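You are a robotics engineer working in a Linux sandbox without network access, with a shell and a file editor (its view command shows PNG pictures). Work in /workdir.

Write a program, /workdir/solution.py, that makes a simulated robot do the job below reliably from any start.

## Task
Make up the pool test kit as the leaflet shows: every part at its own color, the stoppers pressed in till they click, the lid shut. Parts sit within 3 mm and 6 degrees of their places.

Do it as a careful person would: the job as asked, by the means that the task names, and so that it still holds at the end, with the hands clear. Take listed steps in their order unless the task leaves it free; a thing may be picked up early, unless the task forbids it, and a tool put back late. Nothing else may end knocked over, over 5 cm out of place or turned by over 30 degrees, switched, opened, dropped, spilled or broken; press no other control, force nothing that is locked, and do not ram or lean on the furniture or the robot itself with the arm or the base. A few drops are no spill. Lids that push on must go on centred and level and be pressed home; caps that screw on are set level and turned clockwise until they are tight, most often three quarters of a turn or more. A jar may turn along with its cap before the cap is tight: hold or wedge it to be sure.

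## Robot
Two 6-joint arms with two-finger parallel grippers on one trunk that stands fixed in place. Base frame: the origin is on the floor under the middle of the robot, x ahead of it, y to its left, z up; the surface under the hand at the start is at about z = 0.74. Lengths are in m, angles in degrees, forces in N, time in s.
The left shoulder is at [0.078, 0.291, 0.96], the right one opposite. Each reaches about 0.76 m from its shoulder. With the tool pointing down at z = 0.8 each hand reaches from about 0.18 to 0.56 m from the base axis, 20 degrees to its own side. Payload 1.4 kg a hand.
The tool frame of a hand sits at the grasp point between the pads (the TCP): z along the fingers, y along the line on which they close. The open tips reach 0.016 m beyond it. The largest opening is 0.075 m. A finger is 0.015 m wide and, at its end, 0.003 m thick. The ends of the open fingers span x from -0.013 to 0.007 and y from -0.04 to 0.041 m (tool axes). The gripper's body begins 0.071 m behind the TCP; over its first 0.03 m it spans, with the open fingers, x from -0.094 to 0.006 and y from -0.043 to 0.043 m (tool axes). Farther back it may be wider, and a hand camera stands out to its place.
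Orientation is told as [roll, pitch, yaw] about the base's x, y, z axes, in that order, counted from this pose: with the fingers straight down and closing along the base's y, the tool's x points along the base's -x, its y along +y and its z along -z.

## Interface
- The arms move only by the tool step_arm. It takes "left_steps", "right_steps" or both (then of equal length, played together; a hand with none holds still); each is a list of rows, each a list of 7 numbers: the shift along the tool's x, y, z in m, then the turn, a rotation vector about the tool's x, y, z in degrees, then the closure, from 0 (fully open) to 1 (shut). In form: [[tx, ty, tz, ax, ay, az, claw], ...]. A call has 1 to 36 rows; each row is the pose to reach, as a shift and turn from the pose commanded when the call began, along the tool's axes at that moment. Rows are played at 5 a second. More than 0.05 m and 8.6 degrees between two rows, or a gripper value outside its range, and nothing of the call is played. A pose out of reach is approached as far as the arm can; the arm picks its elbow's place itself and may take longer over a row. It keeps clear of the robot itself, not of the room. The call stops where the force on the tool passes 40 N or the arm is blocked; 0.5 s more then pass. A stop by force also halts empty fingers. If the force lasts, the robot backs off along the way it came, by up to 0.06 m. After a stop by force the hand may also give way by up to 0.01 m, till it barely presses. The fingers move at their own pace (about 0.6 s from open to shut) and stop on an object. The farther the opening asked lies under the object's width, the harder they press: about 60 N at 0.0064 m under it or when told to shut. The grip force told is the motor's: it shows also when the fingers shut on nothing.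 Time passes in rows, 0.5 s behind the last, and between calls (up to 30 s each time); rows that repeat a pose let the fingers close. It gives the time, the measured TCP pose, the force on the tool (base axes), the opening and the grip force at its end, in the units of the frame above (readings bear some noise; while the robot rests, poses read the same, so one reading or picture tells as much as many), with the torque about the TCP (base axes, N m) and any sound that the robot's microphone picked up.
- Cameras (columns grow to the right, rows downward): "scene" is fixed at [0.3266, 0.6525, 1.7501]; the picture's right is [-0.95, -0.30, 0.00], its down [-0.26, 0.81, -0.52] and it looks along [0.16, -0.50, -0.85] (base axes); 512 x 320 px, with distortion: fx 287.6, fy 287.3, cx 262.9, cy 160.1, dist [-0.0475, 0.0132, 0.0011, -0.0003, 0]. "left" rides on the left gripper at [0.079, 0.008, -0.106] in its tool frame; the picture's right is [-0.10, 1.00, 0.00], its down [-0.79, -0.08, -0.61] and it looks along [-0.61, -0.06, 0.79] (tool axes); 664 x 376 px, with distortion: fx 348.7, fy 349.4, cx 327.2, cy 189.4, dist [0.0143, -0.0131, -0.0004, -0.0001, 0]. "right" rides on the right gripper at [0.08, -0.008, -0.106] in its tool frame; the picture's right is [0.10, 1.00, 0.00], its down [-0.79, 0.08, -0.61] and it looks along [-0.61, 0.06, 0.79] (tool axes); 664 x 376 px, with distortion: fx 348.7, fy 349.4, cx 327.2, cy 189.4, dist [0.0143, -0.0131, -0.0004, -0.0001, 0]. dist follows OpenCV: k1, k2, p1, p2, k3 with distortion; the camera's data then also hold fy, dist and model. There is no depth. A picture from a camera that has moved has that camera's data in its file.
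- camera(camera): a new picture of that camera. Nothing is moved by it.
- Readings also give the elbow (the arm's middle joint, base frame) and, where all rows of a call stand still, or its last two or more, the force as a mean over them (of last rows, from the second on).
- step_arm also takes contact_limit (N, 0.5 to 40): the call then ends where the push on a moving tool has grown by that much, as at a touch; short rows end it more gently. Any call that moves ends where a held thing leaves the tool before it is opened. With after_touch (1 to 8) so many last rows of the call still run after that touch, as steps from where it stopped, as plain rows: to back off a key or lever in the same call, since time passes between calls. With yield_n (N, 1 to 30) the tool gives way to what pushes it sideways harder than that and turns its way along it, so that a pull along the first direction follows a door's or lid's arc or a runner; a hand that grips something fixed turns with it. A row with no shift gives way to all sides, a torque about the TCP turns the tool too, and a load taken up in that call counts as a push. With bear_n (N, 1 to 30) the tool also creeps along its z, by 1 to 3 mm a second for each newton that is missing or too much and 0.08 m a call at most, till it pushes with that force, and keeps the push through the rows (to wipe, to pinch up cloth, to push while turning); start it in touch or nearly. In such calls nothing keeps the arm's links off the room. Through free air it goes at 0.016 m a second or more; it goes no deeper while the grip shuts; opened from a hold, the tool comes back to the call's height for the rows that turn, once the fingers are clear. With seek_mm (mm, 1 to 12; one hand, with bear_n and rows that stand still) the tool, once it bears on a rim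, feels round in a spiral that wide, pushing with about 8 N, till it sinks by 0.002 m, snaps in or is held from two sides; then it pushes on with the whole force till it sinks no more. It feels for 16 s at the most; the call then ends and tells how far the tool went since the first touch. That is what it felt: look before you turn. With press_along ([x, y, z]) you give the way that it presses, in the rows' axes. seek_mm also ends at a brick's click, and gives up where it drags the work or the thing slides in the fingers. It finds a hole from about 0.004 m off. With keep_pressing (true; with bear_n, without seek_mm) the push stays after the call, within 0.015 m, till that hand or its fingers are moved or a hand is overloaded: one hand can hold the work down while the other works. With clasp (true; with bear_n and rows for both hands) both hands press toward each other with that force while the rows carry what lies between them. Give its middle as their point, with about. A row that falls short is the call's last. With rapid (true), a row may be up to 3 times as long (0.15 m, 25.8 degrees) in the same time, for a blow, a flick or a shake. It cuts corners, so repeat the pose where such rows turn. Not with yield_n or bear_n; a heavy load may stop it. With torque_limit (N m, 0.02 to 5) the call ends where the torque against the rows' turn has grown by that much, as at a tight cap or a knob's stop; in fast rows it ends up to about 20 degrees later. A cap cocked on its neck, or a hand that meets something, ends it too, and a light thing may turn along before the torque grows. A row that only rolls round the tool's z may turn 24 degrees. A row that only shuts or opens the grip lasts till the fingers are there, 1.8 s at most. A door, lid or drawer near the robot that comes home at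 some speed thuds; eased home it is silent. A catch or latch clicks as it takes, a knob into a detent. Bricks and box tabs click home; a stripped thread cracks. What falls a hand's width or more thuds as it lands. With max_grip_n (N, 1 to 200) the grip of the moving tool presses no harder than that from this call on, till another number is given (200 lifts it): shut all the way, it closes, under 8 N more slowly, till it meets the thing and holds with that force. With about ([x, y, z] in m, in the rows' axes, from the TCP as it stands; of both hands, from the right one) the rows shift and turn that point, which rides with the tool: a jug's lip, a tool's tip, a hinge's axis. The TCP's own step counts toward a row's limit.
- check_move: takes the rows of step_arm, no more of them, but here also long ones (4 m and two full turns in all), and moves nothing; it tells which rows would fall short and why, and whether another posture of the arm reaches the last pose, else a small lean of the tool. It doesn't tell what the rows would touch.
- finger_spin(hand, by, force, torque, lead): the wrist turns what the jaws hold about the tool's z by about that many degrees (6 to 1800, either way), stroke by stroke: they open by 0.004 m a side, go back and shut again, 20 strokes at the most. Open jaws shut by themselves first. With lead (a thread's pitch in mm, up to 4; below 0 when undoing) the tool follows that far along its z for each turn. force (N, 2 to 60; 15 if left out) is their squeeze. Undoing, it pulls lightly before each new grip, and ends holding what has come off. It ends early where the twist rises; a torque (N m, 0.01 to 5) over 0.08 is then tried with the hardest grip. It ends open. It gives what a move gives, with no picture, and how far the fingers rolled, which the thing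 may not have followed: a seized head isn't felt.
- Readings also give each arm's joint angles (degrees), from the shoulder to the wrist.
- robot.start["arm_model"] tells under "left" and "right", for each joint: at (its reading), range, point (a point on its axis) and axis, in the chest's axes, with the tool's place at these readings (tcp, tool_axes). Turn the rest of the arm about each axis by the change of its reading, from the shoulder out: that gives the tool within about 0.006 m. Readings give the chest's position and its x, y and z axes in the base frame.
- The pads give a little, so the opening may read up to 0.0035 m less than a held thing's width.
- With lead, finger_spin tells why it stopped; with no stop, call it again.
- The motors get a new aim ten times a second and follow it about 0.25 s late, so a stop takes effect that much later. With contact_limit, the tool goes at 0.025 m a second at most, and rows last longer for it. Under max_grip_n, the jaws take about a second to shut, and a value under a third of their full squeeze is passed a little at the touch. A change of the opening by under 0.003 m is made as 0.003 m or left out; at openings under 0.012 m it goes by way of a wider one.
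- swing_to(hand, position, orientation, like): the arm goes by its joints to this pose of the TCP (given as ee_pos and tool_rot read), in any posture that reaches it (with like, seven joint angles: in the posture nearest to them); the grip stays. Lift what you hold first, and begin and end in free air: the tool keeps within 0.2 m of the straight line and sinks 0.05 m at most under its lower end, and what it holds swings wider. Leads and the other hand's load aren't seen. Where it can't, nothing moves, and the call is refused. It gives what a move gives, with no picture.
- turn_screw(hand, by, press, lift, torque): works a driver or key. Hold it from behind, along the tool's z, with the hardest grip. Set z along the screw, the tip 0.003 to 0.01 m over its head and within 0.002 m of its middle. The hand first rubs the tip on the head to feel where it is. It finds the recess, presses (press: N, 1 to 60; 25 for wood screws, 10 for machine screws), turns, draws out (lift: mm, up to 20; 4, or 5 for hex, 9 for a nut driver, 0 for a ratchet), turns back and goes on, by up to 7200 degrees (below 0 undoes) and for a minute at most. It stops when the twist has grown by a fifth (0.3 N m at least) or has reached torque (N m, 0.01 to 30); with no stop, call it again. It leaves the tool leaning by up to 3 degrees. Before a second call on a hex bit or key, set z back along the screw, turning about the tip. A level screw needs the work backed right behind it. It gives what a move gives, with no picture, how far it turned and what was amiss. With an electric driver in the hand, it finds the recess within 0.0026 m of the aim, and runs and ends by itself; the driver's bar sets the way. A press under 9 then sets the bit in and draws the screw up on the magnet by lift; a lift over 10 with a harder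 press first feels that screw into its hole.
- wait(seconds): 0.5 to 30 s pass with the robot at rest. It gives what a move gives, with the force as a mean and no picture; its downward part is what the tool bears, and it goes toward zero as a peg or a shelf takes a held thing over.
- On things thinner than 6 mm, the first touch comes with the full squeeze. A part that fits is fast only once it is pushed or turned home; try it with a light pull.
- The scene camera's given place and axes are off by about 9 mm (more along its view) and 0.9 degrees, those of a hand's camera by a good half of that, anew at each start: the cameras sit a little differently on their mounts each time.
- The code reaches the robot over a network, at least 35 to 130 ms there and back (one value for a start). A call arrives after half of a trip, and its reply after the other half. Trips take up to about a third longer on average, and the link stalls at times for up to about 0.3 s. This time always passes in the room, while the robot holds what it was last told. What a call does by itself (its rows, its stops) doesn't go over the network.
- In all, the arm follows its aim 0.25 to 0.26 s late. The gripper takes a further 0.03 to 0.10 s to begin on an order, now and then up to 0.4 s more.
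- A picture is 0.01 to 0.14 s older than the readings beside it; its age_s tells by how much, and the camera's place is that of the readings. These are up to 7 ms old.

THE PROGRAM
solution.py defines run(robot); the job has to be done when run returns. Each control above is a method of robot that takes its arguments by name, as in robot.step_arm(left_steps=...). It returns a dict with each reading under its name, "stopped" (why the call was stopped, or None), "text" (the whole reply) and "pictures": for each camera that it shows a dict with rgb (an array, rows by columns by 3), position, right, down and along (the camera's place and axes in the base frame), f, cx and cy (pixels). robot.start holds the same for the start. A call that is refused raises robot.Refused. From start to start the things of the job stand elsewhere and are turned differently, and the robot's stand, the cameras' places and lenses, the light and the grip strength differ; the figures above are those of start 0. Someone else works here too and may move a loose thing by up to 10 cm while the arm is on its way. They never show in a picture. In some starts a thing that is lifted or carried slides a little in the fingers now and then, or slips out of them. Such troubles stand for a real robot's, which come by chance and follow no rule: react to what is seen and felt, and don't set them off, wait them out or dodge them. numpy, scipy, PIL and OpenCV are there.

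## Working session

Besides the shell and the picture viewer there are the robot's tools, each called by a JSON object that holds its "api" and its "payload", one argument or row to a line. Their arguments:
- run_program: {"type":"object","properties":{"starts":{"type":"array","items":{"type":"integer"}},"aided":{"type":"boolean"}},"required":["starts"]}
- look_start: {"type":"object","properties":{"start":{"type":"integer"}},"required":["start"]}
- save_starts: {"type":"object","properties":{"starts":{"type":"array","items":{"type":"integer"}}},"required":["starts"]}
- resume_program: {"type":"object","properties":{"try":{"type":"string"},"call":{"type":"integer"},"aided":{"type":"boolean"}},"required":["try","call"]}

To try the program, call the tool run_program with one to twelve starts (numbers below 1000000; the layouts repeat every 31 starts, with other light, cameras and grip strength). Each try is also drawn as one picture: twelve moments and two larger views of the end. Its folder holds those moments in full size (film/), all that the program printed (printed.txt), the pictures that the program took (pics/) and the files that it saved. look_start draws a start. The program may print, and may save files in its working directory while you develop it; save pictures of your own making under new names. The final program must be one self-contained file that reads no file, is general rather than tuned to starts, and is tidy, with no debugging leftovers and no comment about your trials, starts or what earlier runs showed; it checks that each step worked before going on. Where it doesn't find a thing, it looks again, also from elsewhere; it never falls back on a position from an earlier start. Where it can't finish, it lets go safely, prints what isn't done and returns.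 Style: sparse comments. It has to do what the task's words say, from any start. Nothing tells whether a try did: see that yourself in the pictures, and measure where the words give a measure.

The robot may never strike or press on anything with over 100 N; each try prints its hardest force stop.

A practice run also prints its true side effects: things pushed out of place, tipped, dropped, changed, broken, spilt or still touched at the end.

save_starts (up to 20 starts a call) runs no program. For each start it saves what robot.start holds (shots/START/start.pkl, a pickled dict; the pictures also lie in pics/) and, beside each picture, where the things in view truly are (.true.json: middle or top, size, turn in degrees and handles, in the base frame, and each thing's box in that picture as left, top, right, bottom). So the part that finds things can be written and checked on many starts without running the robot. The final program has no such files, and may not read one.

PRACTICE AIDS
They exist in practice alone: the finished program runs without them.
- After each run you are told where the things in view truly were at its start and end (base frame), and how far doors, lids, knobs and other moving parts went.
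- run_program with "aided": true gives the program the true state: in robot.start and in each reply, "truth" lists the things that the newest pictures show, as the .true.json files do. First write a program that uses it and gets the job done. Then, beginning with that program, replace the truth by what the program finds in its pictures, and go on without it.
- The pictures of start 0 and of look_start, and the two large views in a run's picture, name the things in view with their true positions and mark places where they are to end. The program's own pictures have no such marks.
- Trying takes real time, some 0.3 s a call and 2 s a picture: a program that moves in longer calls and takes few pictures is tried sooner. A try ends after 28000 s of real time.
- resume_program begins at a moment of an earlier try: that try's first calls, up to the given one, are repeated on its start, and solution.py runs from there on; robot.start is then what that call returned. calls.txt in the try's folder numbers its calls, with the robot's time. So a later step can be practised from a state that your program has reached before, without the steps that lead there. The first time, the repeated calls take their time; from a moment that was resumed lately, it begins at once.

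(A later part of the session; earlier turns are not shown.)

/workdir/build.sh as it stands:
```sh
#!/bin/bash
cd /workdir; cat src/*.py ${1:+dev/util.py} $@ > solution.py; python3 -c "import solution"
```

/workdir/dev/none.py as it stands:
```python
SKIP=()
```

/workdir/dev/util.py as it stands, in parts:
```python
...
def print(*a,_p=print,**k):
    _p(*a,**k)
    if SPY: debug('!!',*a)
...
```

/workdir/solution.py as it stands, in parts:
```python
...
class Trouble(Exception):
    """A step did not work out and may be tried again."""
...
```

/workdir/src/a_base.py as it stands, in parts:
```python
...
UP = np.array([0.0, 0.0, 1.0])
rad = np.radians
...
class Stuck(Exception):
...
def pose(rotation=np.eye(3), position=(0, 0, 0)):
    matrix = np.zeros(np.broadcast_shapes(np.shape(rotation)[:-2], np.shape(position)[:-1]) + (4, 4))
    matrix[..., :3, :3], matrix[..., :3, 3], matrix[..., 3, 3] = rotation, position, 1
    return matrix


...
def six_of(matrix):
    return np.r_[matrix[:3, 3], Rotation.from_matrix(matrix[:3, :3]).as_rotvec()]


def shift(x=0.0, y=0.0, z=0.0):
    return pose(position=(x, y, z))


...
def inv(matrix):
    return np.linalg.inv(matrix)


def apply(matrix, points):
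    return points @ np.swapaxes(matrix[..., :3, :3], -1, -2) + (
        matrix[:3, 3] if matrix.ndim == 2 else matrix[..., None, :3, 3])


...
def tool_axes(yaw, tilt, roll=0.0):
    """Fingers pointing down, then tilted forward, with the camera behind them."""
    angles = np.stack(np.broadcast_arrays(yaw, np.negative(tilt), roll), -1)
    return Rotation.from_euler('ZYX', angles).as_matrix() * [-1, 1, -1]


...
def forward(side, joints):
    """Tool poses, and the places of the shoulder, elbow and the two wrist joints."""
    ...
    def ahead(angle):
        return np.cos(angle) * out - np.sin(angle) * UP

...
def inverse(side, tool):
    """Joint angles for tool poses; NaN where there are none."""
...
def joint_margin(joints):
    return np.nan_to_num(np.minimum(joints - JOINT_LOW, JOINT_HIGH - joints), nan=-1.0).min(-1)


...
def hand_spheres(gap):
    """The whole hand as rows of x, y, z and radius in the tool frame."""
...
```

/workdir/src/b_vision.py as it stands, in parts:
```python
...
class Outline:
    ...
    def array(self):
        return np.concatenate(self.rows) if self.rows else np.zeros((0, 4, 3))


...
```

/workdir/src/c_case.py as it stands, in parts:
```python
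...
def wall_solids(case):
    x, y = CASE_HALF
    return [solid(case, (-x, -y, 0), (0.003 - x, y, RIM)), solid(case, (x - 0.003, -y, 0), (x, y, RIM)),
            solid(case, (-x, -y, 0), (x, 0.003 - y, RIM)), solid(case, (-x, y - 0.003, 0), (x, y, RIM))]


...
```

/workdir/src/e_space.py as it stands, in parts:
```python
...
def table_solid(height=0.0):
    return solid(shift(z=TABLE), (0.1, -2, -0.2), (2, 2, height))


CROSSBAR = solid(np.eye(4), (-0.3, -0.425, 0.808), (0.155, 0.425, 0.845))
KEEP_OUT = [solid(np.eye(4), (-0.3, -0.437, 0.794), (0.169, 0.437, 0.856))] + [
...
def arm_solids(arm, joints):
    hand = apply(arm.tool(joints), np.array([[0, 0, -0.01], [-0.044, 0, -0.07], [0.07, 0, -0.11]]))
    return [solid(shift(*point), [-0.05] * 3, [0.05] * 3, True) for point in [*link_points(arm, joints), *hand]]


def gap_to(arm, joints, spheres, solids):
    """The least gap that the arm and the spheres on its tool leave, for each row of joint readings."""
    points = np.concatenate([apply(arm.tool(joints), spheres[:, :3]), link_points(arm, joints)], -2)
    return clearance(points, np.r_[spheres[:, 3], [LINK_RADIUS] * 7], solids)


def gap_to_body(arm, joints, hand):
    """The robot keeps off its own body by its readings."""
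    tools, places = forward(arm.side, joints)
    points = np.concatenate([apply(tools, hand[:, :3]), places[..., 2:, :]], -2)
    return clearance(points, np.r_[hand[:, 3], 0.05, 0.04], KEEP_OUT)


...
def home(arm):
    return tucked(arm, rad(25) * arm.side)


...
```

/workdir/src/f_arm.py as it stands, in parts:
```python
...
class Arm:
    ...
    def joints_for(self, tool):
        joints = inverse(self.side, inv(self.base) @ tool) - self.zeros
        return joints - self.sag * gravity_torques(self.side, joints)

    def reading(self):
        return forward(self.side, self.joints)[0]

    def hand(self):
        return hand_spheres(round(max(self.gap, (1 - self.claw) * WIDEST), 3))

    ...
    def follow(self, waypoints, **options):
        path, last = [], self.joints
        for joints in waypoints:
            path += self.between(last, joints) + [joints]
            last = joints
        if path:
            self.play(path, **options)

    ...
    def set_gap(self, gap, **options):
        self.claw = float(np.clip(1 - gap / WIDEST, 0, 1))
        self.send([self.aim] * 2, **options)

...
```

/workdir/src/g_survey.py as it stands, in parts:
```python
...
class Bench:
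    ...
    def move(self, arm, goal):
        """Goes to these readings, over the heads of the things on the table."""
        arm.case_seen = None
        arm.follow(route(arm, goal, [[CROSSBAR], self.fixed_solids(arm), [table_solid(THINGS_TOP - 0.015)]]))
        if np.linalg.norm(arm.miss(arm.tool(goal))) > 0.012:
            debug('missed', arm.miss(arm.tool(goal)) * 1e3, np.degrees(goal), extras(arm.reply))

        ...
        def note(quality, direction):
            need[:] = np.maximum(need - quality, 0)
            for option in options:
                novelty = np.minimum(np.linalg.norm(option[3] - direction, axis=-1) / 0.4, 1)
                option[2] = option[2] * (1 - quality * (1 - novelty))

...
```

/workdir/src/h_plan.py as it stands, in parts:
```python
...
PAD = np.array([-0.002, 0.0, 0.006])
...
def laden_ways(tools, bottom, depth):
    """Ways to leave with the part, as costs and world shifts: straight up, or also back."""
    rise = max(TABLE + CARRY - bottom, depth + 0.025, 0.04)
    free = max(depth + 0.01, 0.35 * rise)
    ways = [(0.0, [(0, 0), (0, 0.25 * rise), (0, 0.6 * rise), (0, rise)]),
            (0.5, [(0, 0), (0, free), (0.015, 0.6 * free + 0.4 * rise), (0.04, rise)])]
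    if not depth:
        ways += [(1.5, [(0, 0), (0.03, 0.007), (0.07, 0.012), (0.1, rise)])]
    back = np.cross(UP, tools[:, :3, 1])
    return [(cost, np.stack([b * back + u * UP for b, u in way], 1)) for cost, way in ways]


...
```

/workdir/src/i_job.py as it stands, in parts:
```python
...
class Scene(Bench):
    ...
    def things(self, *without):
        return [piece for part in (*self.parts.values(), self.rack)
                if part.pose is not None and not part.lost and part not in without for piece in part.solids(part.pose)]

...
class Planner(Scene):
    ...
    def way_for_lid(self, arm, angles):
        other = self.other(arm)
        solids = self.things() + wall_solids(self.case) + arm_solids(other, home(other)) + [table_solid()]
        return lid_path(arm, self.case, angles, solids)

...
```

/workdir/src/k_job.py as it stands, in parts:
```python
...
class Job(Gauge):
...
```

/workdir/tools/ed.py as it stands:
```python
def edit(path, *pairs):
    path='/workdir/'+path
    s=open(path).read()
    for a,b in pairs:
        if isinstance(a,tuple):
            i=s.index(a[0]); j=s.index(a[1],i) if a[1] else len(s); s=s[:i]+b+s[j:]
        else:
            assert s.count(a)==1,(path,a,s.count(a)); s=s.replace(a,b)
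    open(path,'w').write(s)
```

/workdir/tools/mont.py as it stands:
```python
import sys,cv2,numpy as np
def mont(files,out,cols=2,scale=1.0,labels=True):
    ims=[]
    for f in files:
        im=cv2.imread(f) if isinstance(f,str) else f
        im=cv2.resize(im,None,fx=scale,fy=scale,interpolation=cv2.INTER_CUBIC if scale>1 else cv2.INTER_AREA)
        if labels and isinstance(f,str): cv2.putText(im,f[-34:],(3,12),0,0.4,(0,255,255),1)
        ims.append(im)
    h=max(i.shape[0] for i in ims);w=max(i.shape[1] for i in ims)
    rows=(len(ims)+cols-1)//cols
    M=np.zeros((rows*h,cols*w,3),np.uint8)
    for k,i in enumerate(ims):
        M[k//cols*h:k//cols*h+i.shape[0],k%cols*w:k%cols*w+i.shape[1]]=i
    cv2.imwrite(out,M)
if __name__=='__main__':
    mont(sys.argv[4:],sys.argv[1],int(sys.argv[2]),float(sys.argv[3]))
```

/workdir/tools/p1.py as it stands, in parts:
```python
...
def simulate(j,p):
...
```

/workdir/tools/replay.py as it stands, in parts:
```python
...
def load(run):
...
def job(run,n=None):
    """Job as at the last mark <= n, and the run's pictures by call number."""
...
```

View /workdir/v/m.png

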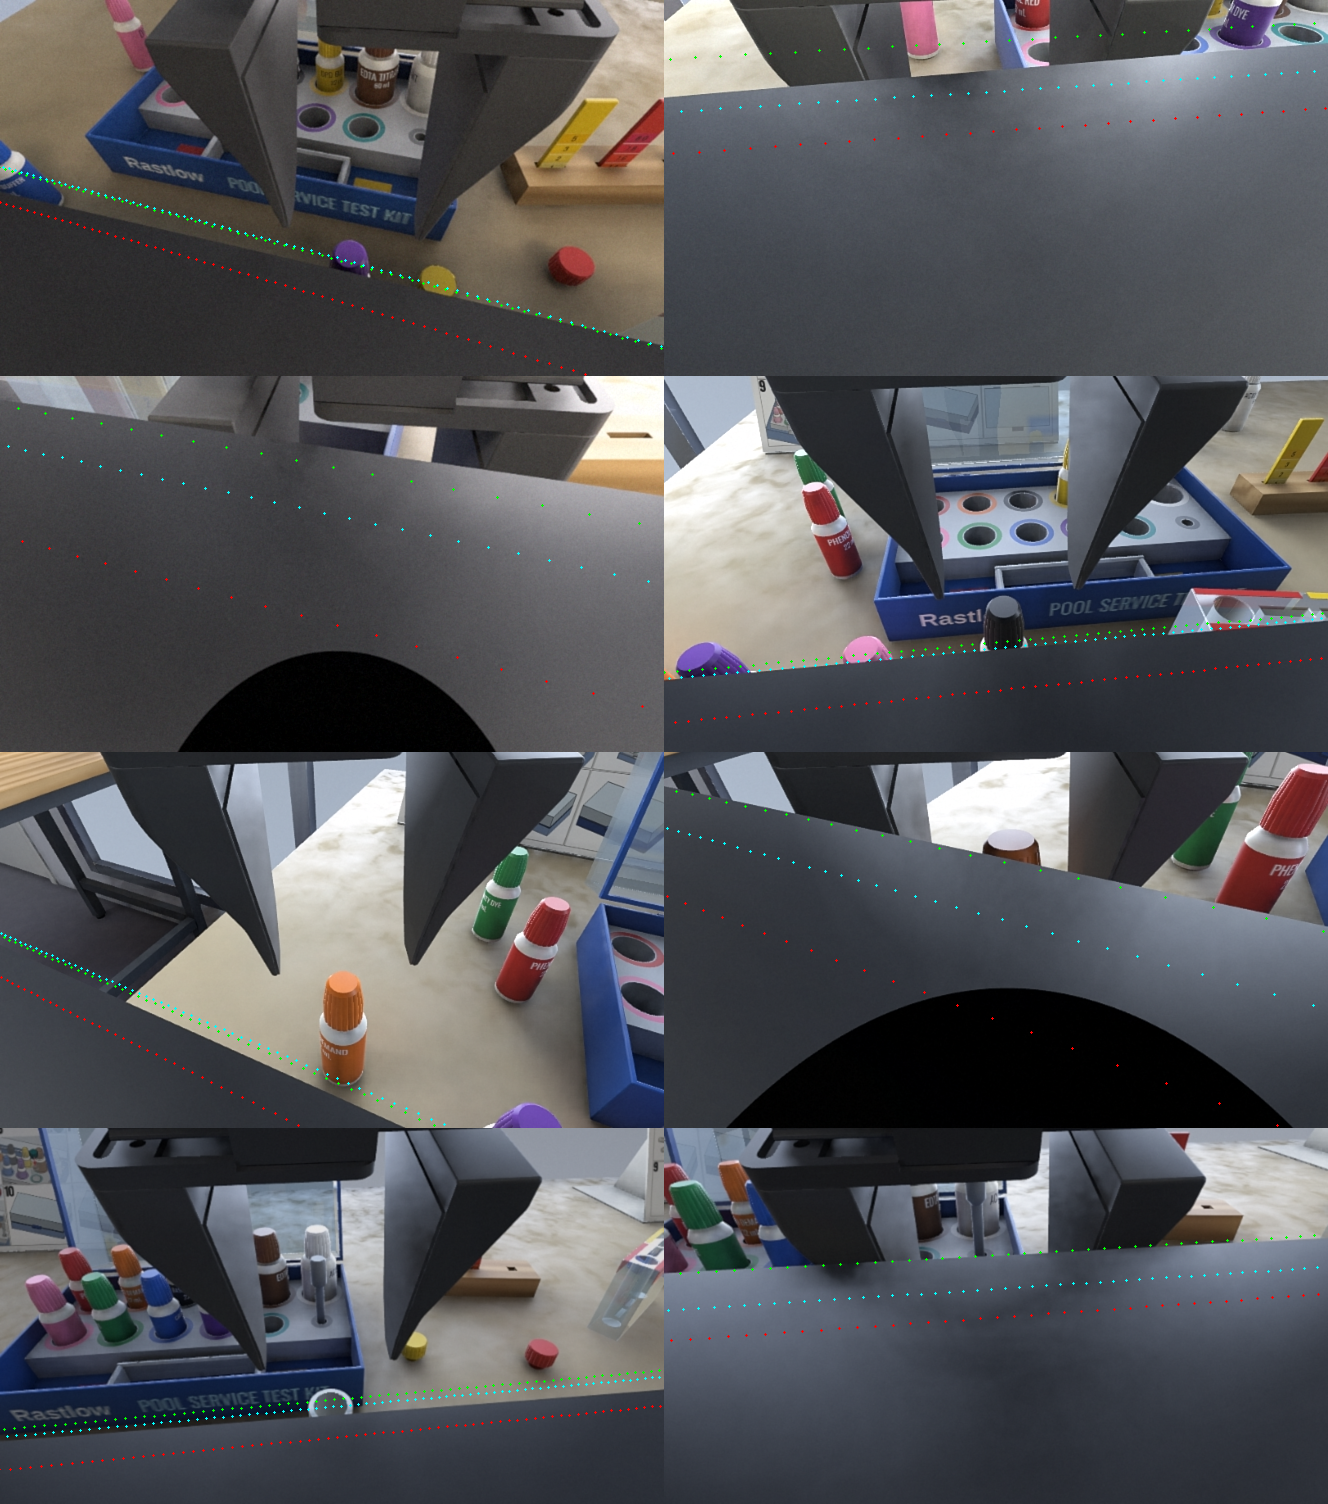

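```bash
cd /workdir/tools && cat > e.py <<'EOF'
from ed import edit
edit('src/e_space.py',("(-0.3, -0.425, 0.808), (0.155, 0.425, 0.845)","(-0.3, -0.43, 0.8), (0.162, 0.43, 0.852)"))
edit('src/g_survey.py',("CROSSBAR]\n\n    def first_look","KEEP_OUT[0]]\n\n    def first_look"))
edit('src/i_job.py',("self.things() + wall_solids(self.case) + arm_solids(other, home(other)) + [table_solid()]","self.things() + wall_solids(self.case) + arm_solids(other, home(other)) + [CROSSBAR, table_solid()]"))
EOF
python3 e.py && cd .. && ./build.sh dev/none.py && cd tools && cat > t1.py <<'EOF'
from replay import *
j,pics,L=job('031_start9',470);p=j.parts['teal stopper'];print(p.pose[:3,3])
yaw,tilt,roll=np.meshgrid(rad(np.arange(-180,180,5)),rad(np.arange(-70,80,5)),rad([0]),indexing='ij')
for a in j.arms:
  for off in (0,.004):
    T=pose(tool_axes(yaw.ravel(),tilt.ravel(),roll.ravel()),p.pose[:3,3]+[off,0,.022])@shift(*-PAD)
    q=a.joints_for(T);m=np.degrees(joint_margin(q));ok=m>-3
    ok&=np.isfinite(q).all(1)
    h=hand_spheres(.036);b=gap_to_body(a,q[ok],h);c=gap_to(a,q[ok],h,[CROSSBAR]);t=gap_to(a,q[ok],h,[table_solid()])
    sc=np.minimum(np.minimum(b,c),t+.003)*1e3;sc=np.minimum(sc,3*m[ok])
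    for k in np.argsort(-sc)[:5]: print(a.name,off,'yaw',np.degrees(yaw.ravel()[ok][k]).round(),'tilt',np.degrees(tilt.ravel()[ok][k]).round(),'body %.1f bar %.1f table %.1f'%(b[k]*1e3,c[k]*1e3,t[k]*1e3),np.degrees(q[ok][k]).round())
print(L['start']['arm_model']['right']['joints'] if 'joints' in L['start']['arm_model']['right'] else str(L['start']['arm_model']['right'])[:900])
EOF
python3 t1.py | cut -c1-1200
```

```text
[ 0.16 -0.37  0.74]
left 0 yaw -120.0 tilt 60.0 body -21.6 bar -23.0 table -14.2 [-73.  84. -59.  14. -39.  30.]
left 0 yaw -115.0 tilt 65.0 body -22.7 bar -23.7 table -27.1 [-73.  77. -40.  -7. -37.  22.]
left 0 yaw -120.0 tilt 65.0 body -18.9 bar -20.1 table -27.1 [-72.  80. -48.   0. -42.  26.]
left 0 yaw -125.0 tilt 65.0 body -15.3 bar -17.4 table -27.1 [-71.  86. -61.  11. -46.  31.]
left 0 yaw -115.0 tilt 60.0 body -24.0 bar -26.3 table -14.2 [-74.  79. -48.   5. -34.  25.]
left 0.004 yaw -120.0 tilt 60.0 body -17.9 bar -19.0 table -14.2 [-72.  85. -61.  15. -39.  30.]
left 0.004 yaw -115.0 tilt 60.0 body -21.2 bar -22.3 table -14.2 [-73.  79. -49.   6. -35.  25.]
left 0.004 yaw -110.0 tilt 65.0 body -22.4 bar -23.4 table -27.1 [-73.  75. -35. -12. -32.  19.]
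left 0.004 yaw -115.0 tilt 65.0 body -18.7 bar -19.7 table -27.1 [-73.  77. -41.  -6. -37.  22.]
left 0.004 yaw -120.0 tilt 65.0 body -14.9 bar -17.4 table -27.1 [-72.  81. -49.   1. -42.  27.]
right 0 yaw 0.0 tilt -40.0 body 9.9 bar 17.7 table 5.3 [-16.  42.  37.  49. -11. -11.]
right 0 yaw 5.0 tilt -40.0 body 9.6 bar 16.1 table 5.3 [-13.  42.  38.  48. -13. -12.]
right 0 yaw -5.0 tilt -40.0 body 8.2 bar 16.1 table 5.3 [-19.  42.  36.  50. -10.  -9.]
right 0 yaw 10.0 tilt -40.0 body 7.9 bar 14.5 table 5.3 [-11.  41.  39.  47. -14. -14.]
right 0 yaw 0.0 tilt -35.0 body 7.6 bar 15.2 table 11.5 [-17.  37.  41.  44. -10. -12.]
right 0.004 yaw 0.0 tilt -35.0 body 11.2 bar 18.4 table 11.5 [-16.  37.  40.  45. -10. -12.]
right 0.004 yaw 5.0 tilt -35.0 body 10.7 bar 16.7 table 11.5 [-14.  37.  41.  44. -12. -14.]
right 0.004 yaw -5.0 tilt -35.0 body 9.3 bar 16.7 table 11.5 [-19.  38.  39.  46.  -9. -10.]
right 0.004 yaw 0.0 tilt -30.0 body 8.9 bar 15.9 table 11.4 [-17.  33.  44.  41.  -9. -13.]
right 0.004 yaw 10.0 tilt -35.0 body 8.7 bar 14.9 table 11.5 [-11.  36.  42.  43. -13. -16.]
{'at': [16.35, 13.88, 0.0, 92.84, 73.32, 89.66, 16.39], 'range': [[-148.0, 173.0], [-88.0, 118.0], [0.0, 0.0], [2.0, 175.0], [-88.0, 88.0], [2.0, 178.0], [-118.0, 118.0]], 'point': [[0.06, -0.3, -0.0409], [0.0792, -0.2943, 0.0], [0.0792, -0.2943, 0.0], [0.14, -0.2765, 0.2563], [0.3817, -0.2056, 0.2433], [0.4195, -0.1946, 0.1692], [0.3816, -0.2055, 0.134]], 'axis': [[0.0, 0.0, 1.0], [-0.2814, 0.9596, 0.0], [0.0, 0.0, 0.0], [-0.2814, 0.9596, 0.0], [-0.2814, 0.9596, 0.0], [-0.9596, -0.2814, 0.0007], [-0.0023, 0.0055, -1.0]], 'slides': [False, False, False, False, False, False, False], 'tcp': [0.3372, -0.2047, 0.0031], 'tool_axes': [[-1.0, 0.0008, 0.0023], [0.0008, 1.0, 0.0055], [-0.0023, 0.0055, -1.0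]]}
```

```bash
cd /workdir/tools && cat > e.py <<'EOF'
from ed import edit
edit('src/h_plan.py',
("straight up, or also back.","straight up, or also back or ahead."),
("    back = np.cross(UP, tools[:, :3, 1])\n    return [(cost, np.stack([b * back + u * UP for b, u in way], 1)) for cost, way in ways]",
 "    back = np.cross(UP, tools[:, :3, 1])\n    ways += [(cost + 0.3, [(-b, u) for b, u in way]) for cost, way in ways[1:]]\n    return [(cost, np.stack([b * back + u * UP for b, u in way], 1)) for cost, way in ways]"))
EOF
python3 e.py && cd .. && ./build.sh dev/none.py && cd tools && cat > t1.py <<'EOF'
from p1 import *
j,pics,L=job('031_start9',470);p=j.parts['teal stopper'];j.note(p,p.pose);P=p.pose
for dx,dy in((0,0),(-.01,0),(.01,0),(0,.07),(0,.14),(0,.25),(0,.37),(0.02,.07)):
    j.note(p,shift(dx,dy)@P);print(dx,dy,p.pose[:2,3]*1e3,simulate(j,p))
EOF
python3 t1.py | cut -c1-300
```

```text
0 0 [ 163.06 -373.66] ('[r 5.3+3.0+2.1 t-30 w26]', np.float64(10.409364326475941))
-0.01 0 [ 153.06 -373.66] ('NONE(inf)', 99)
0.01 0 [ 173.06 -373.66] ('[r 2.4+3.5+0.5 t-25 w26]', np.float64(6.3811960201259845))
0 0.07 [ 163.06 -303.66] ('[r 7.5+4.5+0.5 t-40 w26]', np.float64(12.507027931631807))
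0 0.14 [ 163.06 -233.66] ('[r 4.0+4.1+0.5 t-35 w26]', np.float64(8.59424037084908))
0 0.25 [ 163.06 -123.66] ('NONE(inf)', 99)
0 0.37 [163.06  -3.66] ('NONE(inf)', 99)
0.02 0.07 [ 183.06 -303.66] ('[r 2.3+3.8+0.5 t-30 w26]', np.float64(6.597161119669181))
```

```bash
cd /workdir; grep -l "not in the fingers" runs/*/printed.txt; for f in $(grep -l "not in the fingers" runs/*/printed.txt); do grep -h "not in the fingers" $f | cut -c1-100; done
```

```text
(no output)
```

```bash
cd /workdir && ls runs | tr '\n' ' '; echo; grep -l -i -E "left the tool|not in the fingers|leaves|slipped|dropped|thud" runs/*/calls.txt runs/*/printed.txt runs/*/debug.txt 2>/dev/null | tr '\n' ' '; echo; grep -h -i -E "stopped" runs/*/printed.txt | cut -c1-170 | sort | uniq -c | sort -rn | head -30
```

```text
002_start1 003_start0 004_start0 005_start0 006_start0 006_start3 007_start0 007_start3 008_start0 009_start0 010_start1 010_start14 010_start18 010_start3 010_start6 010_start7 010_start9 011_start0 012_start0 013_start0 014_start0 015_start0 016_start7 017_start7 018_start7 019_start7 020_start7 021_start0 021_start7 022_start0 022_start4 022_start5 022_start7 023_start0 023_start4 023_start5 024_start0 025_start0 026_start1 026_start2 026_start4 027_start3 027_start6 027_start8 027_start9 028_start0 029_start13 030_start0 031_start13 031_start3 031_start9 
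runs/020_start7/printed.txt runs/022_start0/printed.txt runs/022_start4/printed.txt runs/022_start7/printed.txt runs/023_start4/printed.txt runs/023_start4/debug.txt runs/026_start4/debug.txt runs/027_start8/debug.txt runs/031_start13/debug.txt runs/031_start3/debug.txt 
      9 taken dict_keys(['stopped', 'text', 'taken', 'pictures'])
      5 yellow stopper: the left arm was stopped: out of reach.
      3 purple: the left arm was stopped: out of reach.
      2 yellow stopper: the right arm was stopped: out of reach.
      2 Stopped: no grip brings the teal stopper to its place. Not done: teal stopper, block, yellow slide, red slide, yellow stopper, red stopper, the lid.
      1 white: the right arm was stopped: stopped in row 6 (right hand): the held thing left the tool; the commanded pose is now the measured one; trying again.
      1 chest axes: [[1.0, 0.0, 0.0], [0.0, 1.0, 0.0], [0.0, 0.0, 1.0]] dict_keys(['stopped', 'text', 'time_s', 'left_ee_pos', 'left_tool_rot', 'left_contact_force', 'left_torque
      1 brown: the right arm was stopped: out of reach.
      1 block: the right arm was stopped: stopped in row 5 (right hand): the held thing left the tool; the commanded pose is now the measured one; trying again.
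      1 block: the right arm was stopped: stopped in row 3 (right hand): it sank and bears again, or is held from two sides; the commanded pose is now the measured one; trying ag
      1 block: the left arm was stopped: stopped in row 8 (left hand): the held thing left the tool; the commanded pose is now the measured one; trying again.
      1 [349]  push 30 [3.2  1.69 3.67] [1.5 1.9 4. ] {'stopped': 'stopped in row 2 (right hand): the force on the tool passed its limit at 42 N (the readings are from after the 
      1 [316]  push 30 [7.04 4.72 2.98] [1.8 4.4 6.1] {'stopped': 'stopped in row 8 (right hand): the force on the tool passed its limit at 44 N (the readings are from after the 
      1 [315]  push 25 [4.01 2.26 3.54] [0.2 2.2 5.7] {'stopped': 'stopped in row 2 (right hand): the force on the tool passed its limit at 42 N (the readings are from after the 
      1 [203]  push 30 [-5.41 -6.93  3.98] [ 0.  -0.2  2.2] {'stopped': 'stopped in row 3 (right hand): the force on the tool passed its limit at 45 N (the readings are from afte
      1 [130] limit [-0.03  2.15  7.95] [-2.7  0.7 -1.2] 1.0 {'stopped': "stopped in row 2 (left hand): the force on the tool changed by as much as was asked; the commanded pose 
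      1 [124] limit [ 0.29  0.26 -3.09] [-0.4  0.6 -0.9] 0.9 {'stopped': "stopped in row 1 (left hand): the force on the tool changed by as much as was asked; the commanded pose 
      1 [108] 16 [ -2.86  -2.61 109.41] [ 0.  -0.4  1.3] {'stopped': 'stopped in row 4 (right hand): the force on the tool passed its limit at 40 N (the readings are from after t
      1 Stopped: the yellow stopper could not be put in its place. Not done: yellow stopper, red stopper, the lid.
      1 Stopped: the yellow slide could not be put in its place.
      1 Stopped: the right arm was stopped: out of reach. Not done: the lid.
      1 Stopped: the right arm was stopped: out of reach.
      1 Stopped: the left arm was stopped: out of reach. Not done: the lid.
      1 Stopped: no grip brings the stirrer to its place.
      1 Stopped: no grip brings the block to its place.
      1 (5, {'stopped': None, 'text': 'right hand would fall short: row 2, 3, 5 (row 2: joint 4 at its end (1 is at the shoulder); short by 0.006 m and 3.0 degrees; no clear post
      1 (5, {'stopped': None, 'text': "right hand would fall short: row 5 (row 5: the arm would meet the robot's body; short by 0.016 m and 0.0 degrees; no clear posture reaches 
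      1 (5, {'stopped': None, 'text': "right hand would fall short: row 5 (row 5: the arm would meet the robot's body; short by 0.014 m and 0.0 degrees; no clear posture reaches 
      1     stopped = self.send(forward(self.side, np.array(path))[0], **options)
```

```bash
cd /workdir && for r in 020_start7 022_start0 022_start4 022_start7 023_start4; do echo "== $r"; grep -n -i -B7 -A3 -E "left the tool" runs/$r/printed.txt runs/$r/debug.txt 2>/dev/null -h | cut -c1-210 | head -30; done; cat tools/call.py
```

```text
== 020_start7
== 022_start0
== 022_start4
376-[693 144s] survey 5 0.0 0.0
377-[709 149s]  candidates block ['0.91 0.442,-0.227 0', '0.71 0.452,-0.229 0', '0.69 0.434,-0.221 0']
378-[709 149s]  plan 2.978 entry 1.699 own 1.0 station 0 1
379-[709 149s] block left tilt 50.0 0.028 lid False open 0.052
380-[713 150s]  seen 0.612 142 [-3.53 -3.39 -3.94  0.41  0.48 -3.57]
381-[717 150s]  seen 0.0 0 [ 0. -0.  0.  0.  0. -0.]
382-[718 150s]  gap 27.9 38.8 [ 0.  -0.8  0.6]
383:block: the left arm was stopped: stopped in row 8 (left hand): the held thing left the tool; the commanded pose is now the measured one; trying again.
384-[720 150s] survey 4 0.0 0.0
385-[733 153s]  candidates block ['0.77 0.438,-0.219 2', '0.16 0.535,-0.229 0', '0.15 0.523,-0.274 0']
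386-[733 153s]  plan inf entry inf own 4.333 station 0 1
== 022_start7
296-[658 160s]  host 0.565 35 [ 0.64  0.63  0.09 -7.16  6.72  0.  ]
297-[658 160s]  done 1.0 23 [-0.62 -0.65  1.43 -0.18 -2.73  0.  ] 
298-[658 160s]  plan 0.45 entry 0.217 own 0.0 station 0 1
299-[658 160s] block right tilt 15.0 0.028 lid False open 0.052
300-[661 160s]  seen 0.934 213 [-2.44 -0.19 -3.18  0.27  3.36  5.59]
301-[665 161s]  seen 0.694 161 [-3.6  -0.82  0.25  0.05  4.07  0.78]
302-[667 161s]  gap 27.9 34.9 [-0.4  0.1  0.1]
303:block: the right arm was stopped: stopped in row 5 (right hand): the held thing left the tool; the commanded pose is now the measured one; trying again.
304-[669 161s] survey 4 0.041 0.0
305-[681 164s]  candidates block ['0.92 0.394,-0.487 0', '0.61 0.409,-0.484 0', '0.57 0.377,-0.489 0']
306-[681 164s]  plan 0.445 entry 0.212 own 0.0 station 0 1
== 023_start4
1:white: the right arm was stopped: stopped in row 6 (right hand): the held thing left the tool; the commanded pose is now the measured one; trying again.
2-stirrer: out of the right arm's reach; trying again.
3-Stopped: no grip brings the stirrer to its place.
--
27-[130 65s]  candidates yellow stopper ['0.94 0.329,-0.166 0']
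28-[130 66s]  candidates red stopper ['0.89 0.340,-0.264 0', '0.47 0.392,0.298 0', '0.24 0.394,0.309 0']
29-[130 67s]  plan 2.58 entry 0.326 own 1.0 station 0 1
30-[130 67s] white right tilt 50.0 0.036 lid False open 0.06
31-[134 67s]  seen 0.532 67 [ 0.2   0.48 -1.13  1.1   0.92 -0.12]
32-[137 67s]  seen 0.492 61 [ 1.07  0.4   0.13 -1.74  1.08  1.17]
33-[138 67s]  gap 35.0 36.5 [ 1.8 -0.1  1.4]
34:[139 67s] !! white: the right arm was stopped: stopped in row 6 (right hand): the held thing left the tool; the commanded pose is now the measured one; trying again.
35-[140 67s] survey 5 0.041 0.0
36-[155 72s]  candidates white ['0.60 0.695,-0.277 0', '0.35 0.681,-0.271 0', '0.19 0.695,-0.243 2']
37-[155 72s] survey 3 0.0 0.0
import sys,pickle,numpy as np
np.set_printoptions(precision=1,suppress=True,linewidth=200)
L=pickle.load(open(f'/workdir/runs/{sys.argv[1]}/log.pkl','rb'));lo,hi=int(sys.argv[2]),int(sys.argv[3])
for n,k,kw,r in L['moves']:
    if lo<=n<=hi:
        h='left' if 'left_steps' in kw else 'right'
        rows=kw.get(h+'_steps')
        print(n,k,h,len(rows) if rows else '',(np.array(rows[-1])*[1e3,1e3,1e3,1,1,1,1]) if rows else '',{a:b for a,b in kw.items() if 'steps' not in a},'->',np.array(r[h+'_ee_pos'])*1e3,r[h+'_tool_rot'],'q',r[h+'_joint angles'],'gap',r[h+'_finger_gap'],'F',r[h+'_contact_force'])
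        e={a:b for a,b in r.items() if not a.startswith(('left_','right_','chest')) and 'allow' not in a and a!='time_s' and b is not None}
        if e: print('      ',str(e)[:400])
```

```bash
cd /workdir && python3 tools/call.py 027_start8 246 249 | cut -c1-520; cat > dev/x9.py <<'EOF'
def run(robot):
    import re
    a,b=Arm(robot,'right'),Arm(robot,'left');rng=np.random.default_rng(0);out=[];t=time.time()
    a.set_gap(.05);b.set_gap(.05);a.follow([home(a)]);here=a.reading()
    for place,yaw,tilt in(((.36,.02,.93),0,40),((.45,-.05,1.0),-50,20),((.3,.1,.95),-20,0),((.5,.05,.95),-10,55)):
        b.follow([b.joints_for(pose(tool_axes(rad(yaw),rad(tilt)),place))]);n=0
        O=arm_solids(b,b.joints)
        while n<110:
            R=tool_axes(rng.uniform(-1.,2.),rng.uniform(-.3,1.1),0.)
            x,z=rng.uniform(.25,.7),rng.uniform(.78,1.05)
            ys=np.arange(-.5,.3,.005);T=pose(R,np.c_[0*ys+x,ys,0*ys+z]);q=inverse(-1,T);ok=joint_margin(q)>rad(1)
            q=np.nan_to_num(q);ok&=gap_to_body(a,q,a.hand())>.01
            hit=np.flatnonzero(ok&(gap_to(a,q,a.hand(),O)<-.01))
            if not len(hit) or hit[0]<30 or not ok[hit[0]-30:hit[0]+1].all(): continue
            A,B=T[hit[0]-30],T[hit[0]]
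            mid=[forward(-1,k)[0] for k in np.linspace(a.joints,inverse(-1,A),4)[1:-1]]
            rows=[six_of(inv(here)@P) for P in (*mid,A,B)]
            rows=[[*map(float,r[:3]),*map(float,np.degrees(r[3:])),float(a.claw)] for r in rows]
            try: r=robot.check_move(right_steps=rows)['text']
            except robot.Refused as e: r='REF '+str(e)
            out.append((A,B,b.joints,len(rows),r));n+=1
            if n<2: print(r)
    pickle.dump(out,open('probe.pkl','wb'));print(time.time()-t)
EOF
./build.sh dev/x9.py
```

```text
247 step_arm right 5 [28.1 -4.1  3.1 -0.   1.7 -0.7  1. ] {} -> [ 536.8 -139.1  872.2] [-3.9, -64.8, -35.6] q [33.3, 39.6, 0.0, 92.0, 16.6, 150.1, 52.6] gap 0.0238 F [1.2, 0.7, -0.7]
       {'right hand out of reach, approached as far as the arm can': 'row 1 (row 1: the arm would meet the other arm; short by 0.009 m and 1.0 degrees)'}
248 wait right   {'seconds': 1} -> [ 536.8 -139.1  872.3] [-3.8, -64.8, -35.6] q [33.3, 39.6, 0.0, 92.0, 16.6, 150.1, 52.6] gap 0.0238 F [0.1, 1.8, -0.1]
249 step_arm right 6 [-63.   -1.9 -28.8   0.1   0.4  -0.2   1. ] {} -> [ 535.6 -139.5  937.2] [-4.8, -64.2, -34.8] q [33.2, 34.2, 0.0, 84.6, 30.2, 149.7, 53.0] gap 0.0238 F [1.0, -0.5, -0.6]
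```

{"api": "run_program", "payload": {
  "starts": [3],
  "aided": true
}}

```text
start 3: the program crashed; ended at 20 s after 114 calls; force stops 0; side effects: none; picture: runs/032_start3/film.png
truly, at the start (base frame, m): green reagent bottle middle [0.256, 0.367, 0.782], turned -45.0 degrees; red reagent bottle middle [0.453, 0.33, 0.782], turned -100.0 degrees; purple reagent bottle middle [0.187, -0.06, 0.782], turned 56.0 degrees; yellow reagent bottle middle [0.557, 0.08, 0.782], turned -54.0 degrees; black reagent bottle middle [0.381, 0.314, 0.782], turned 24.0 degrees; pink reagent bottle middle [0.411, 0.231, 0.782], turned 59.0 degrees; orange reagent bottle middle [0.206, 0.056, 0.782], turned 1.0 degrees; large brown reagent bottle middle [0.569, -0.369, 0.788], turned -126.0 degrees; large white reagent bottle middle [0.484, -0.182, 0.788], turned -164.0 degrees; twin comparator block middle [0.194, -0.269, 0.78], turned -82.0 degrees; red color slide middle [0.346, -0.246, 0.79], turned -75.0 degrees; yellow color slide middle [0.333, -0.197, 0.79], turned -75.0 degrees; sample tube middle [0.552, -0.107, 0.778], turned 101.0 degrees; stirrer middle [0.36, -0.294, 0.792], turned -75.0 degrees; red stopper middle [0.251, -0.206, 0.751], turned -42.0 degrees; yellow stopper middle [0.214, -0.116, 0.751], turned 161.0 degrees
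truly, at the end (base frame, m): green reagent bottle middle [0.256, 0.367, 0.782], turned -45.0 degrees; red reagent bottle middle [0.453, 0.33, 0.782], turned -100.0 degrees; purple reagent bottle middle [0.187, -0.06, 0.782], turned 56.0 degrees; yellow reagent bottle middle [0.557, 0.08, 0.782], turned -54.0 degrees; black reagent bottle middle [0.381, 0.314, 0.782], turned 24.0 degrees; pink reagent bottle middle [0.411, 0.231, 0.782], turned 59.0 degrees; orange reagent bottle middle [0.206, 0.056, 0.782], turned 1.0 degrees; large brown reagent bottle middle [0.569, -0.369, 0.788], turned -126.0 degrees; large white reagent bottle middle [0.484, -0.182, 0.788], turned -164.0 degrees; twin comparator block middle [0.194, -0.269, 0.78], turned -82.0 degrees; red color slide middle [0.346, -0.246, 0.79], turned -75.0 degrees; yellow color slide middle [0.333, -0.197, 0.79], turned -75.0 degrees; sample tube middle [0.552, -0.107, 0.778], turned 101.0 degrees; stirrer middle [0.36, -0.294, 0.792], turned -75.0 degrees; red stopper middle [0.251, -0.206, 0.751], turned -42.0 degrees; yellow stopper middle [0.214, -0.116, 0.751], turned 161.0 degrees
right hand would fall short: row 4 (row 4: the arm would meet the other arm; short by 0.058 m and 0.0 degrees; no clear posture reaches the last pose from here; it does with the tool turned by [18.0, 24.0, 2.0] degrees about the base axes)
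  r = _umath_linalg.det(a, signature=signature)
Traceback (most recent call last):
  File "solution.py", line 2544, in run
    b.follow([b.joints_for(pose(tool_axes(rad(yaw),rad(tilt)),place))]);n=0
    ~~~~~~~~^^^^^^^^^^^^^^^^^^^^^^^^^^^^^^^^^^^^^^^^^^^^^^^^^^^^^^^^^^^
  File "solution.py", line 1230, in follow
    path += self.between(last, joints) + [joints]
            ~~~~~~~~~~~~^^^^^^^^^^^^^^
  File "solution.py", line 1220, in between
    steps = [six_of(inv(a) @ b) for a, b in zip(tools, tools[1:])]
             ~~~~~~^^^^^^^^^^^^
  File "solution.py", line 48, in six_of
    return np.r_[matrix[:3, 3], Rotation.from_matrix(matrix[:3, :3]).as_rotvec()]
                                ~~~~~~~~~~~~~~~~~~~~^^^^^^^^^^^^^^^^
  File "scipy/spatial/transform/_rotation.pyx", line 1159, in scipy.spatial.transform._rotation.Rotation.from_matrix
numpy.linalg.LinAlgError: SVD did not converge
```

```bash
cd /workdir && sed -i 's/(((.36,.02,.93),0,40),((.45,-.05,1.0),-50,20),((.3,.1,.95),-20,0),((.5,.05,.95),-10,55))/(((.36,.02,.93),0,40),((.42,0.0,.93),-50,30),((.3,.1,.95),-20,0),((.5,.05,.9),-10,55))/' dev/x9.py && cd tools && cat > e.py <<'EOF'
from ed import edit
edit('src/g_survey.py',("        arm.case_seen = None\n        arm.follow(","        if not np.isfinite(goal).all():\n            raise Trouble(f'out of the {arm.name} arm\\'s reach')\n        arm.case_seen = None\n        arm.follow("))
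EOF
python3 e.py && cd .. && ./build.sh dev/x9.py && python3 -c "
from solution import *
for place,yaw,tilt in(((.36,.02,.93),0,40),((.42,0.0,.93),-50,30),((.3,.1,.95),-20,0),((.5,.05,.9),-10,55)): print(np.degrees(inverse(1,pose(tool_axes(rad(yaw),rad(tilt)),place))))"
```

```text
[-50.99  13.62  15.18  33.36  29.97 -43.4 ]
[-38.73  26.59  -4.71  38.59  -5.61   9.79]
[-37.39  18.26   0.14  71.6    0.   -17.39]
[-34.9   23.61  19.93  -5.87  20.18 -14.91]
```

{"api": "run_program", "payload": {
  "starts": [3],
  "aided": true
}}

```text
start 3: the program ran to its end; ended at 68 s after 447 calls; force stops 0; side effects: tk lid is still touched; picture: runs/033_start3/film.png
truly, at the start (base frame, m): green reagent bottle middle [0.256, 0.367, 0.782], turned -45.0 degrees; red reagent bottle middle [0.453, 0.33, 0.782], turned -100.0 degrees; purple reagent bottle middle [0.187, -0.06, 0.782], turned 56.0 degrees; yellow reagent bottle middle [0.557, 0.08, 0.782], turned -54.0 degrees; black reagent bottle middle [0.381, 0.314, 0.782], turned 24.0 degrees; pink reagent bottle middle [0.411, 0.231, 0.782], turned 59.0 degrees; orange reagent bottle middle [0.206, 0.056, 0.782], turned 1.0 degrees; large brown reagent bottle middle [0.569, -0.369, 0.788], turned -126.0 degrees; large white reagent bottle middle [0.484, -0.182, 0.788], turned -164.0 degrees; twin comparator block middle [0.194, -0.269, 0.78], turned -82.0 degrees; red color slide middle [0.346, -0.246, 0.79], turned -75.0 degrees; yellow color slide middle [0.333, -0.197, 0.79], turned -75.0 degrees; sample tube middle [0.552, -0.107, 0.778], turned 101.0 degrees; stirrer middle [0.36, -0.294, 0.792], turned -75.0 degrees; red stopper middle [0.251, -0.206, 0.751], turned -42.0 degrees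; yellow stopper middle [0.214, -0.116, 0.751], turned 161.0 degrees
truly, at the end (base frame, m): green reagent bottle middle [0.256, 0.367, 0.782], turned -45.0 degrees; red reagent bottle middle [0.453, 0.33, 0.782], turned -100.0 degrees; purple reagent bottle middle [0.187, -0.06, 0.782], turned 56.0 degrees; yellow reagent bottle middle [0.557, 0.08, 0.782], turned -54.0 degrees; black reagent bottle middle [0.381, 0.314, 0.782], turned 24.0 degrees; pink reagent bottle middle [0.411, 0.231, 0.782], turned 59.0 degrees; orange reagent bottle middle [0.206, 0.056, 0.782], turned 1.0 degrees; large brown reagent bottle middle [0.569, -0.369, 0.788], turned -126.0 degrees; large white reagent bottle middle [0.484, -0.182, 0.788], turned -164.0 degrees; twin comparator block middle [0.194, -0.269, 0.78], turned -82.0 degrees; red color slide middle [0.346, -0.246, 0.79], turned -75.0 degrees; yellow color slide middle [0.333, -0.197, 0.79], turned -75.0 degrees; sample tube middle [0.552, -0.107, 0.778], turned 101.0 degrees; stirrer middle [0.36, -0.294, 0.792], turned -75.0 degrees; red stopper middle [0.251, -0.206, 0.751], turned -42.0 degrees; yellow stopper middle [0.214, -0.116, 0.751], turned 161.0 degrees
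right hand would fall short: row 4 (row 4: the arm would meet the other arm; short by 0.058 m and 0.0 degrees; no clear posture reaches the last pose from here; it does with the tool turned by [18.0, 24.0, 2.0] degrees about the base axes)
right hand would fall short: row 4 (row 4: the arm would meet the other arm; short by 0.081 m and 0.0 degrees; no clear posture reaches the last pose from here; it does with the tool turned by [11.0, -10.0, 3.0] degrees about the base axes)
right hand would fall short: row 4 (row 4: the arm would meet the other arm; short by 0.051 m and 0.0 degrees; no clear posture reaches the last pose from here; it does with the tool turned by [17.0, -9.0, 23.0] degrees about the base axes)
right hand would fall short: row 4 (row 4: the arm would meet the other arm; short by 0.008 m and 0.0 degrees; no clear posture reaches the last pose from here; it does with the tool turned by [-8.0, 12.0, 0.0] degrees about the base axes)
98.11812329292297
```

```bash
cd /workdir/tools && cat > pr6.py <<'EOF'
from replay import *
import re,collections
P=pickle.load(open('../runs/033_start3/probe.pkl','rb'));D=[]
for A,B,qb,n,t in P:
    m=re.search(r"short: row (\d+) \(row \d+: the arm would meet the other arm; short by ([\d.]+) m and ([\d.]+) deg",t)
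    if m and int(m[1])==n and float(m[3])<1.1 and float(m[2])<.147: D.append((inverse(-1,shift(y=-float(m[2]))@B),qb,True))
    elif 'every row' in t: D.append((inverse(-1,B),qb,False))
qa,qb,isb=map(np.array,zip(*D));print(len(P),len(D),isb.sum())
def pts(side,q):
    T,pl=forward(side,q);o=[];g=[]
    for k,(a,b) in enumerate(((0,1),(1,2),(2,3))):
        for s in np.linspace(0,1,7 if k<2 else 3)[1:]: o.append(pl[:,a]*(1-s)+pl[:,b]*s);g.append(k)
    for k,p in ((3,(-.044,0,-.13)),(3,(-.044,0,-.1)),(4,(-.07,.03,-.07)),(4,(-.07,-.03,-.07)),(4,(-.02,.03,-.07)),(4,(-.02,-.03,-.07)),(5,(-.02,.03,-.035)),(5,(-.02,-.03,-.035)),(6,(-.005,.025,0)),(6,(-.005,-.025,0)),(7,(.083,0,-.116))):
        o.append(apply(T,np.array([p]))[:,0]);g.append(k)
    return np.stack(o,1),np.array(g)
(a,g),(b,_)=pts(-1,qa),pts(1,qb);d=np.linalg.norm(a[:,:,None]-b[:,None],axis=-1)
x0=np.r_[.05,.05,.05,.045,.03,.025,.015,.025]
def gaps(x): return d-x[g][:,None]-x[g]
def res(x):
    G=gaps(x).min((1,2));return np.r_[np.where(isb,G,np.minimum(G,0))*1e3,(x-x0)*20]
r=least_squares(res,x0,loss='soft_l1',f_scale=2,x_scale=.01);e=r.fun[:len(D)]
print(r.x*1e3,np.percentile(e[isb],[0,1,5,25,50,75,95,99,100]),np.percentile(e[~isb],[0,5,25]))
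G=gaps(r.x);w=[tuple(int(v) for v in sorted(g[list(np.unravel_index(x.argmin(),x.shape))])) for x in G]
for k,c in collections.Counter(np.array(w)[isb].tolist() and [w[i] for i in np.flatnonzero(isb)]).most_common(): print(k,c,np.percentile([e[i] for i in np.flatnonzero(isb) if w[i]==k],[0,50,100]))
st=pickle.load(open('../shots/0/start.pkl','rb'));j=Job(types.SimpleNamespace(start=st));L,R=j.arms
mine=np.array([gap_to(R,x,hand_spheres(.05),arm_solids(L,y)) for x,y in zip(qa,qb)]);print('mine',np.percentile(mine[isb]*1e3,[0,5,25,50,75,95,100]))
EOF
python3 pr6.py
```

```text
440 440 275
[50.   64.06 68.36 45.09  9.77 22.24  1.06  8.22] [-47.24 -19.49 -16.26  -4.4    2.09  10.07  26.69  43.3   51.57] [-51.06 -14.6   -2.21]
(2, 2) 104 [-23.56   1.13  27.29]
(2, 4) 56 [-13.01   0.11  51.57]
(2, 5) 38 [-19.53   5.11  34.49]
(1, 2) 33 [-17.49   3.45  25.27]
(1, 4) 24 [-5.55  3.68 11.01]
(3, 5) 5 [-5.16  3.2  20.36]
(2, 7) 4 [-13.19  10.3   23.81]
(2, 3) 4 [-8.81 14.91 41.18]
(4, 5) 2 [ 3.88  9.09 14.29]
(1, 3) 2 [-2.74 -2.26 -1.79]
(1, 5) 1 [13.33 13.33 13.33]
(5, 5) 1 [1.02 1.02 1.02]
(1, 1) 1 [-47.24 -47.24 -47.24]
mine [-10.72  -6.74   3.12  18.42  30.    30.    30.  ]
```

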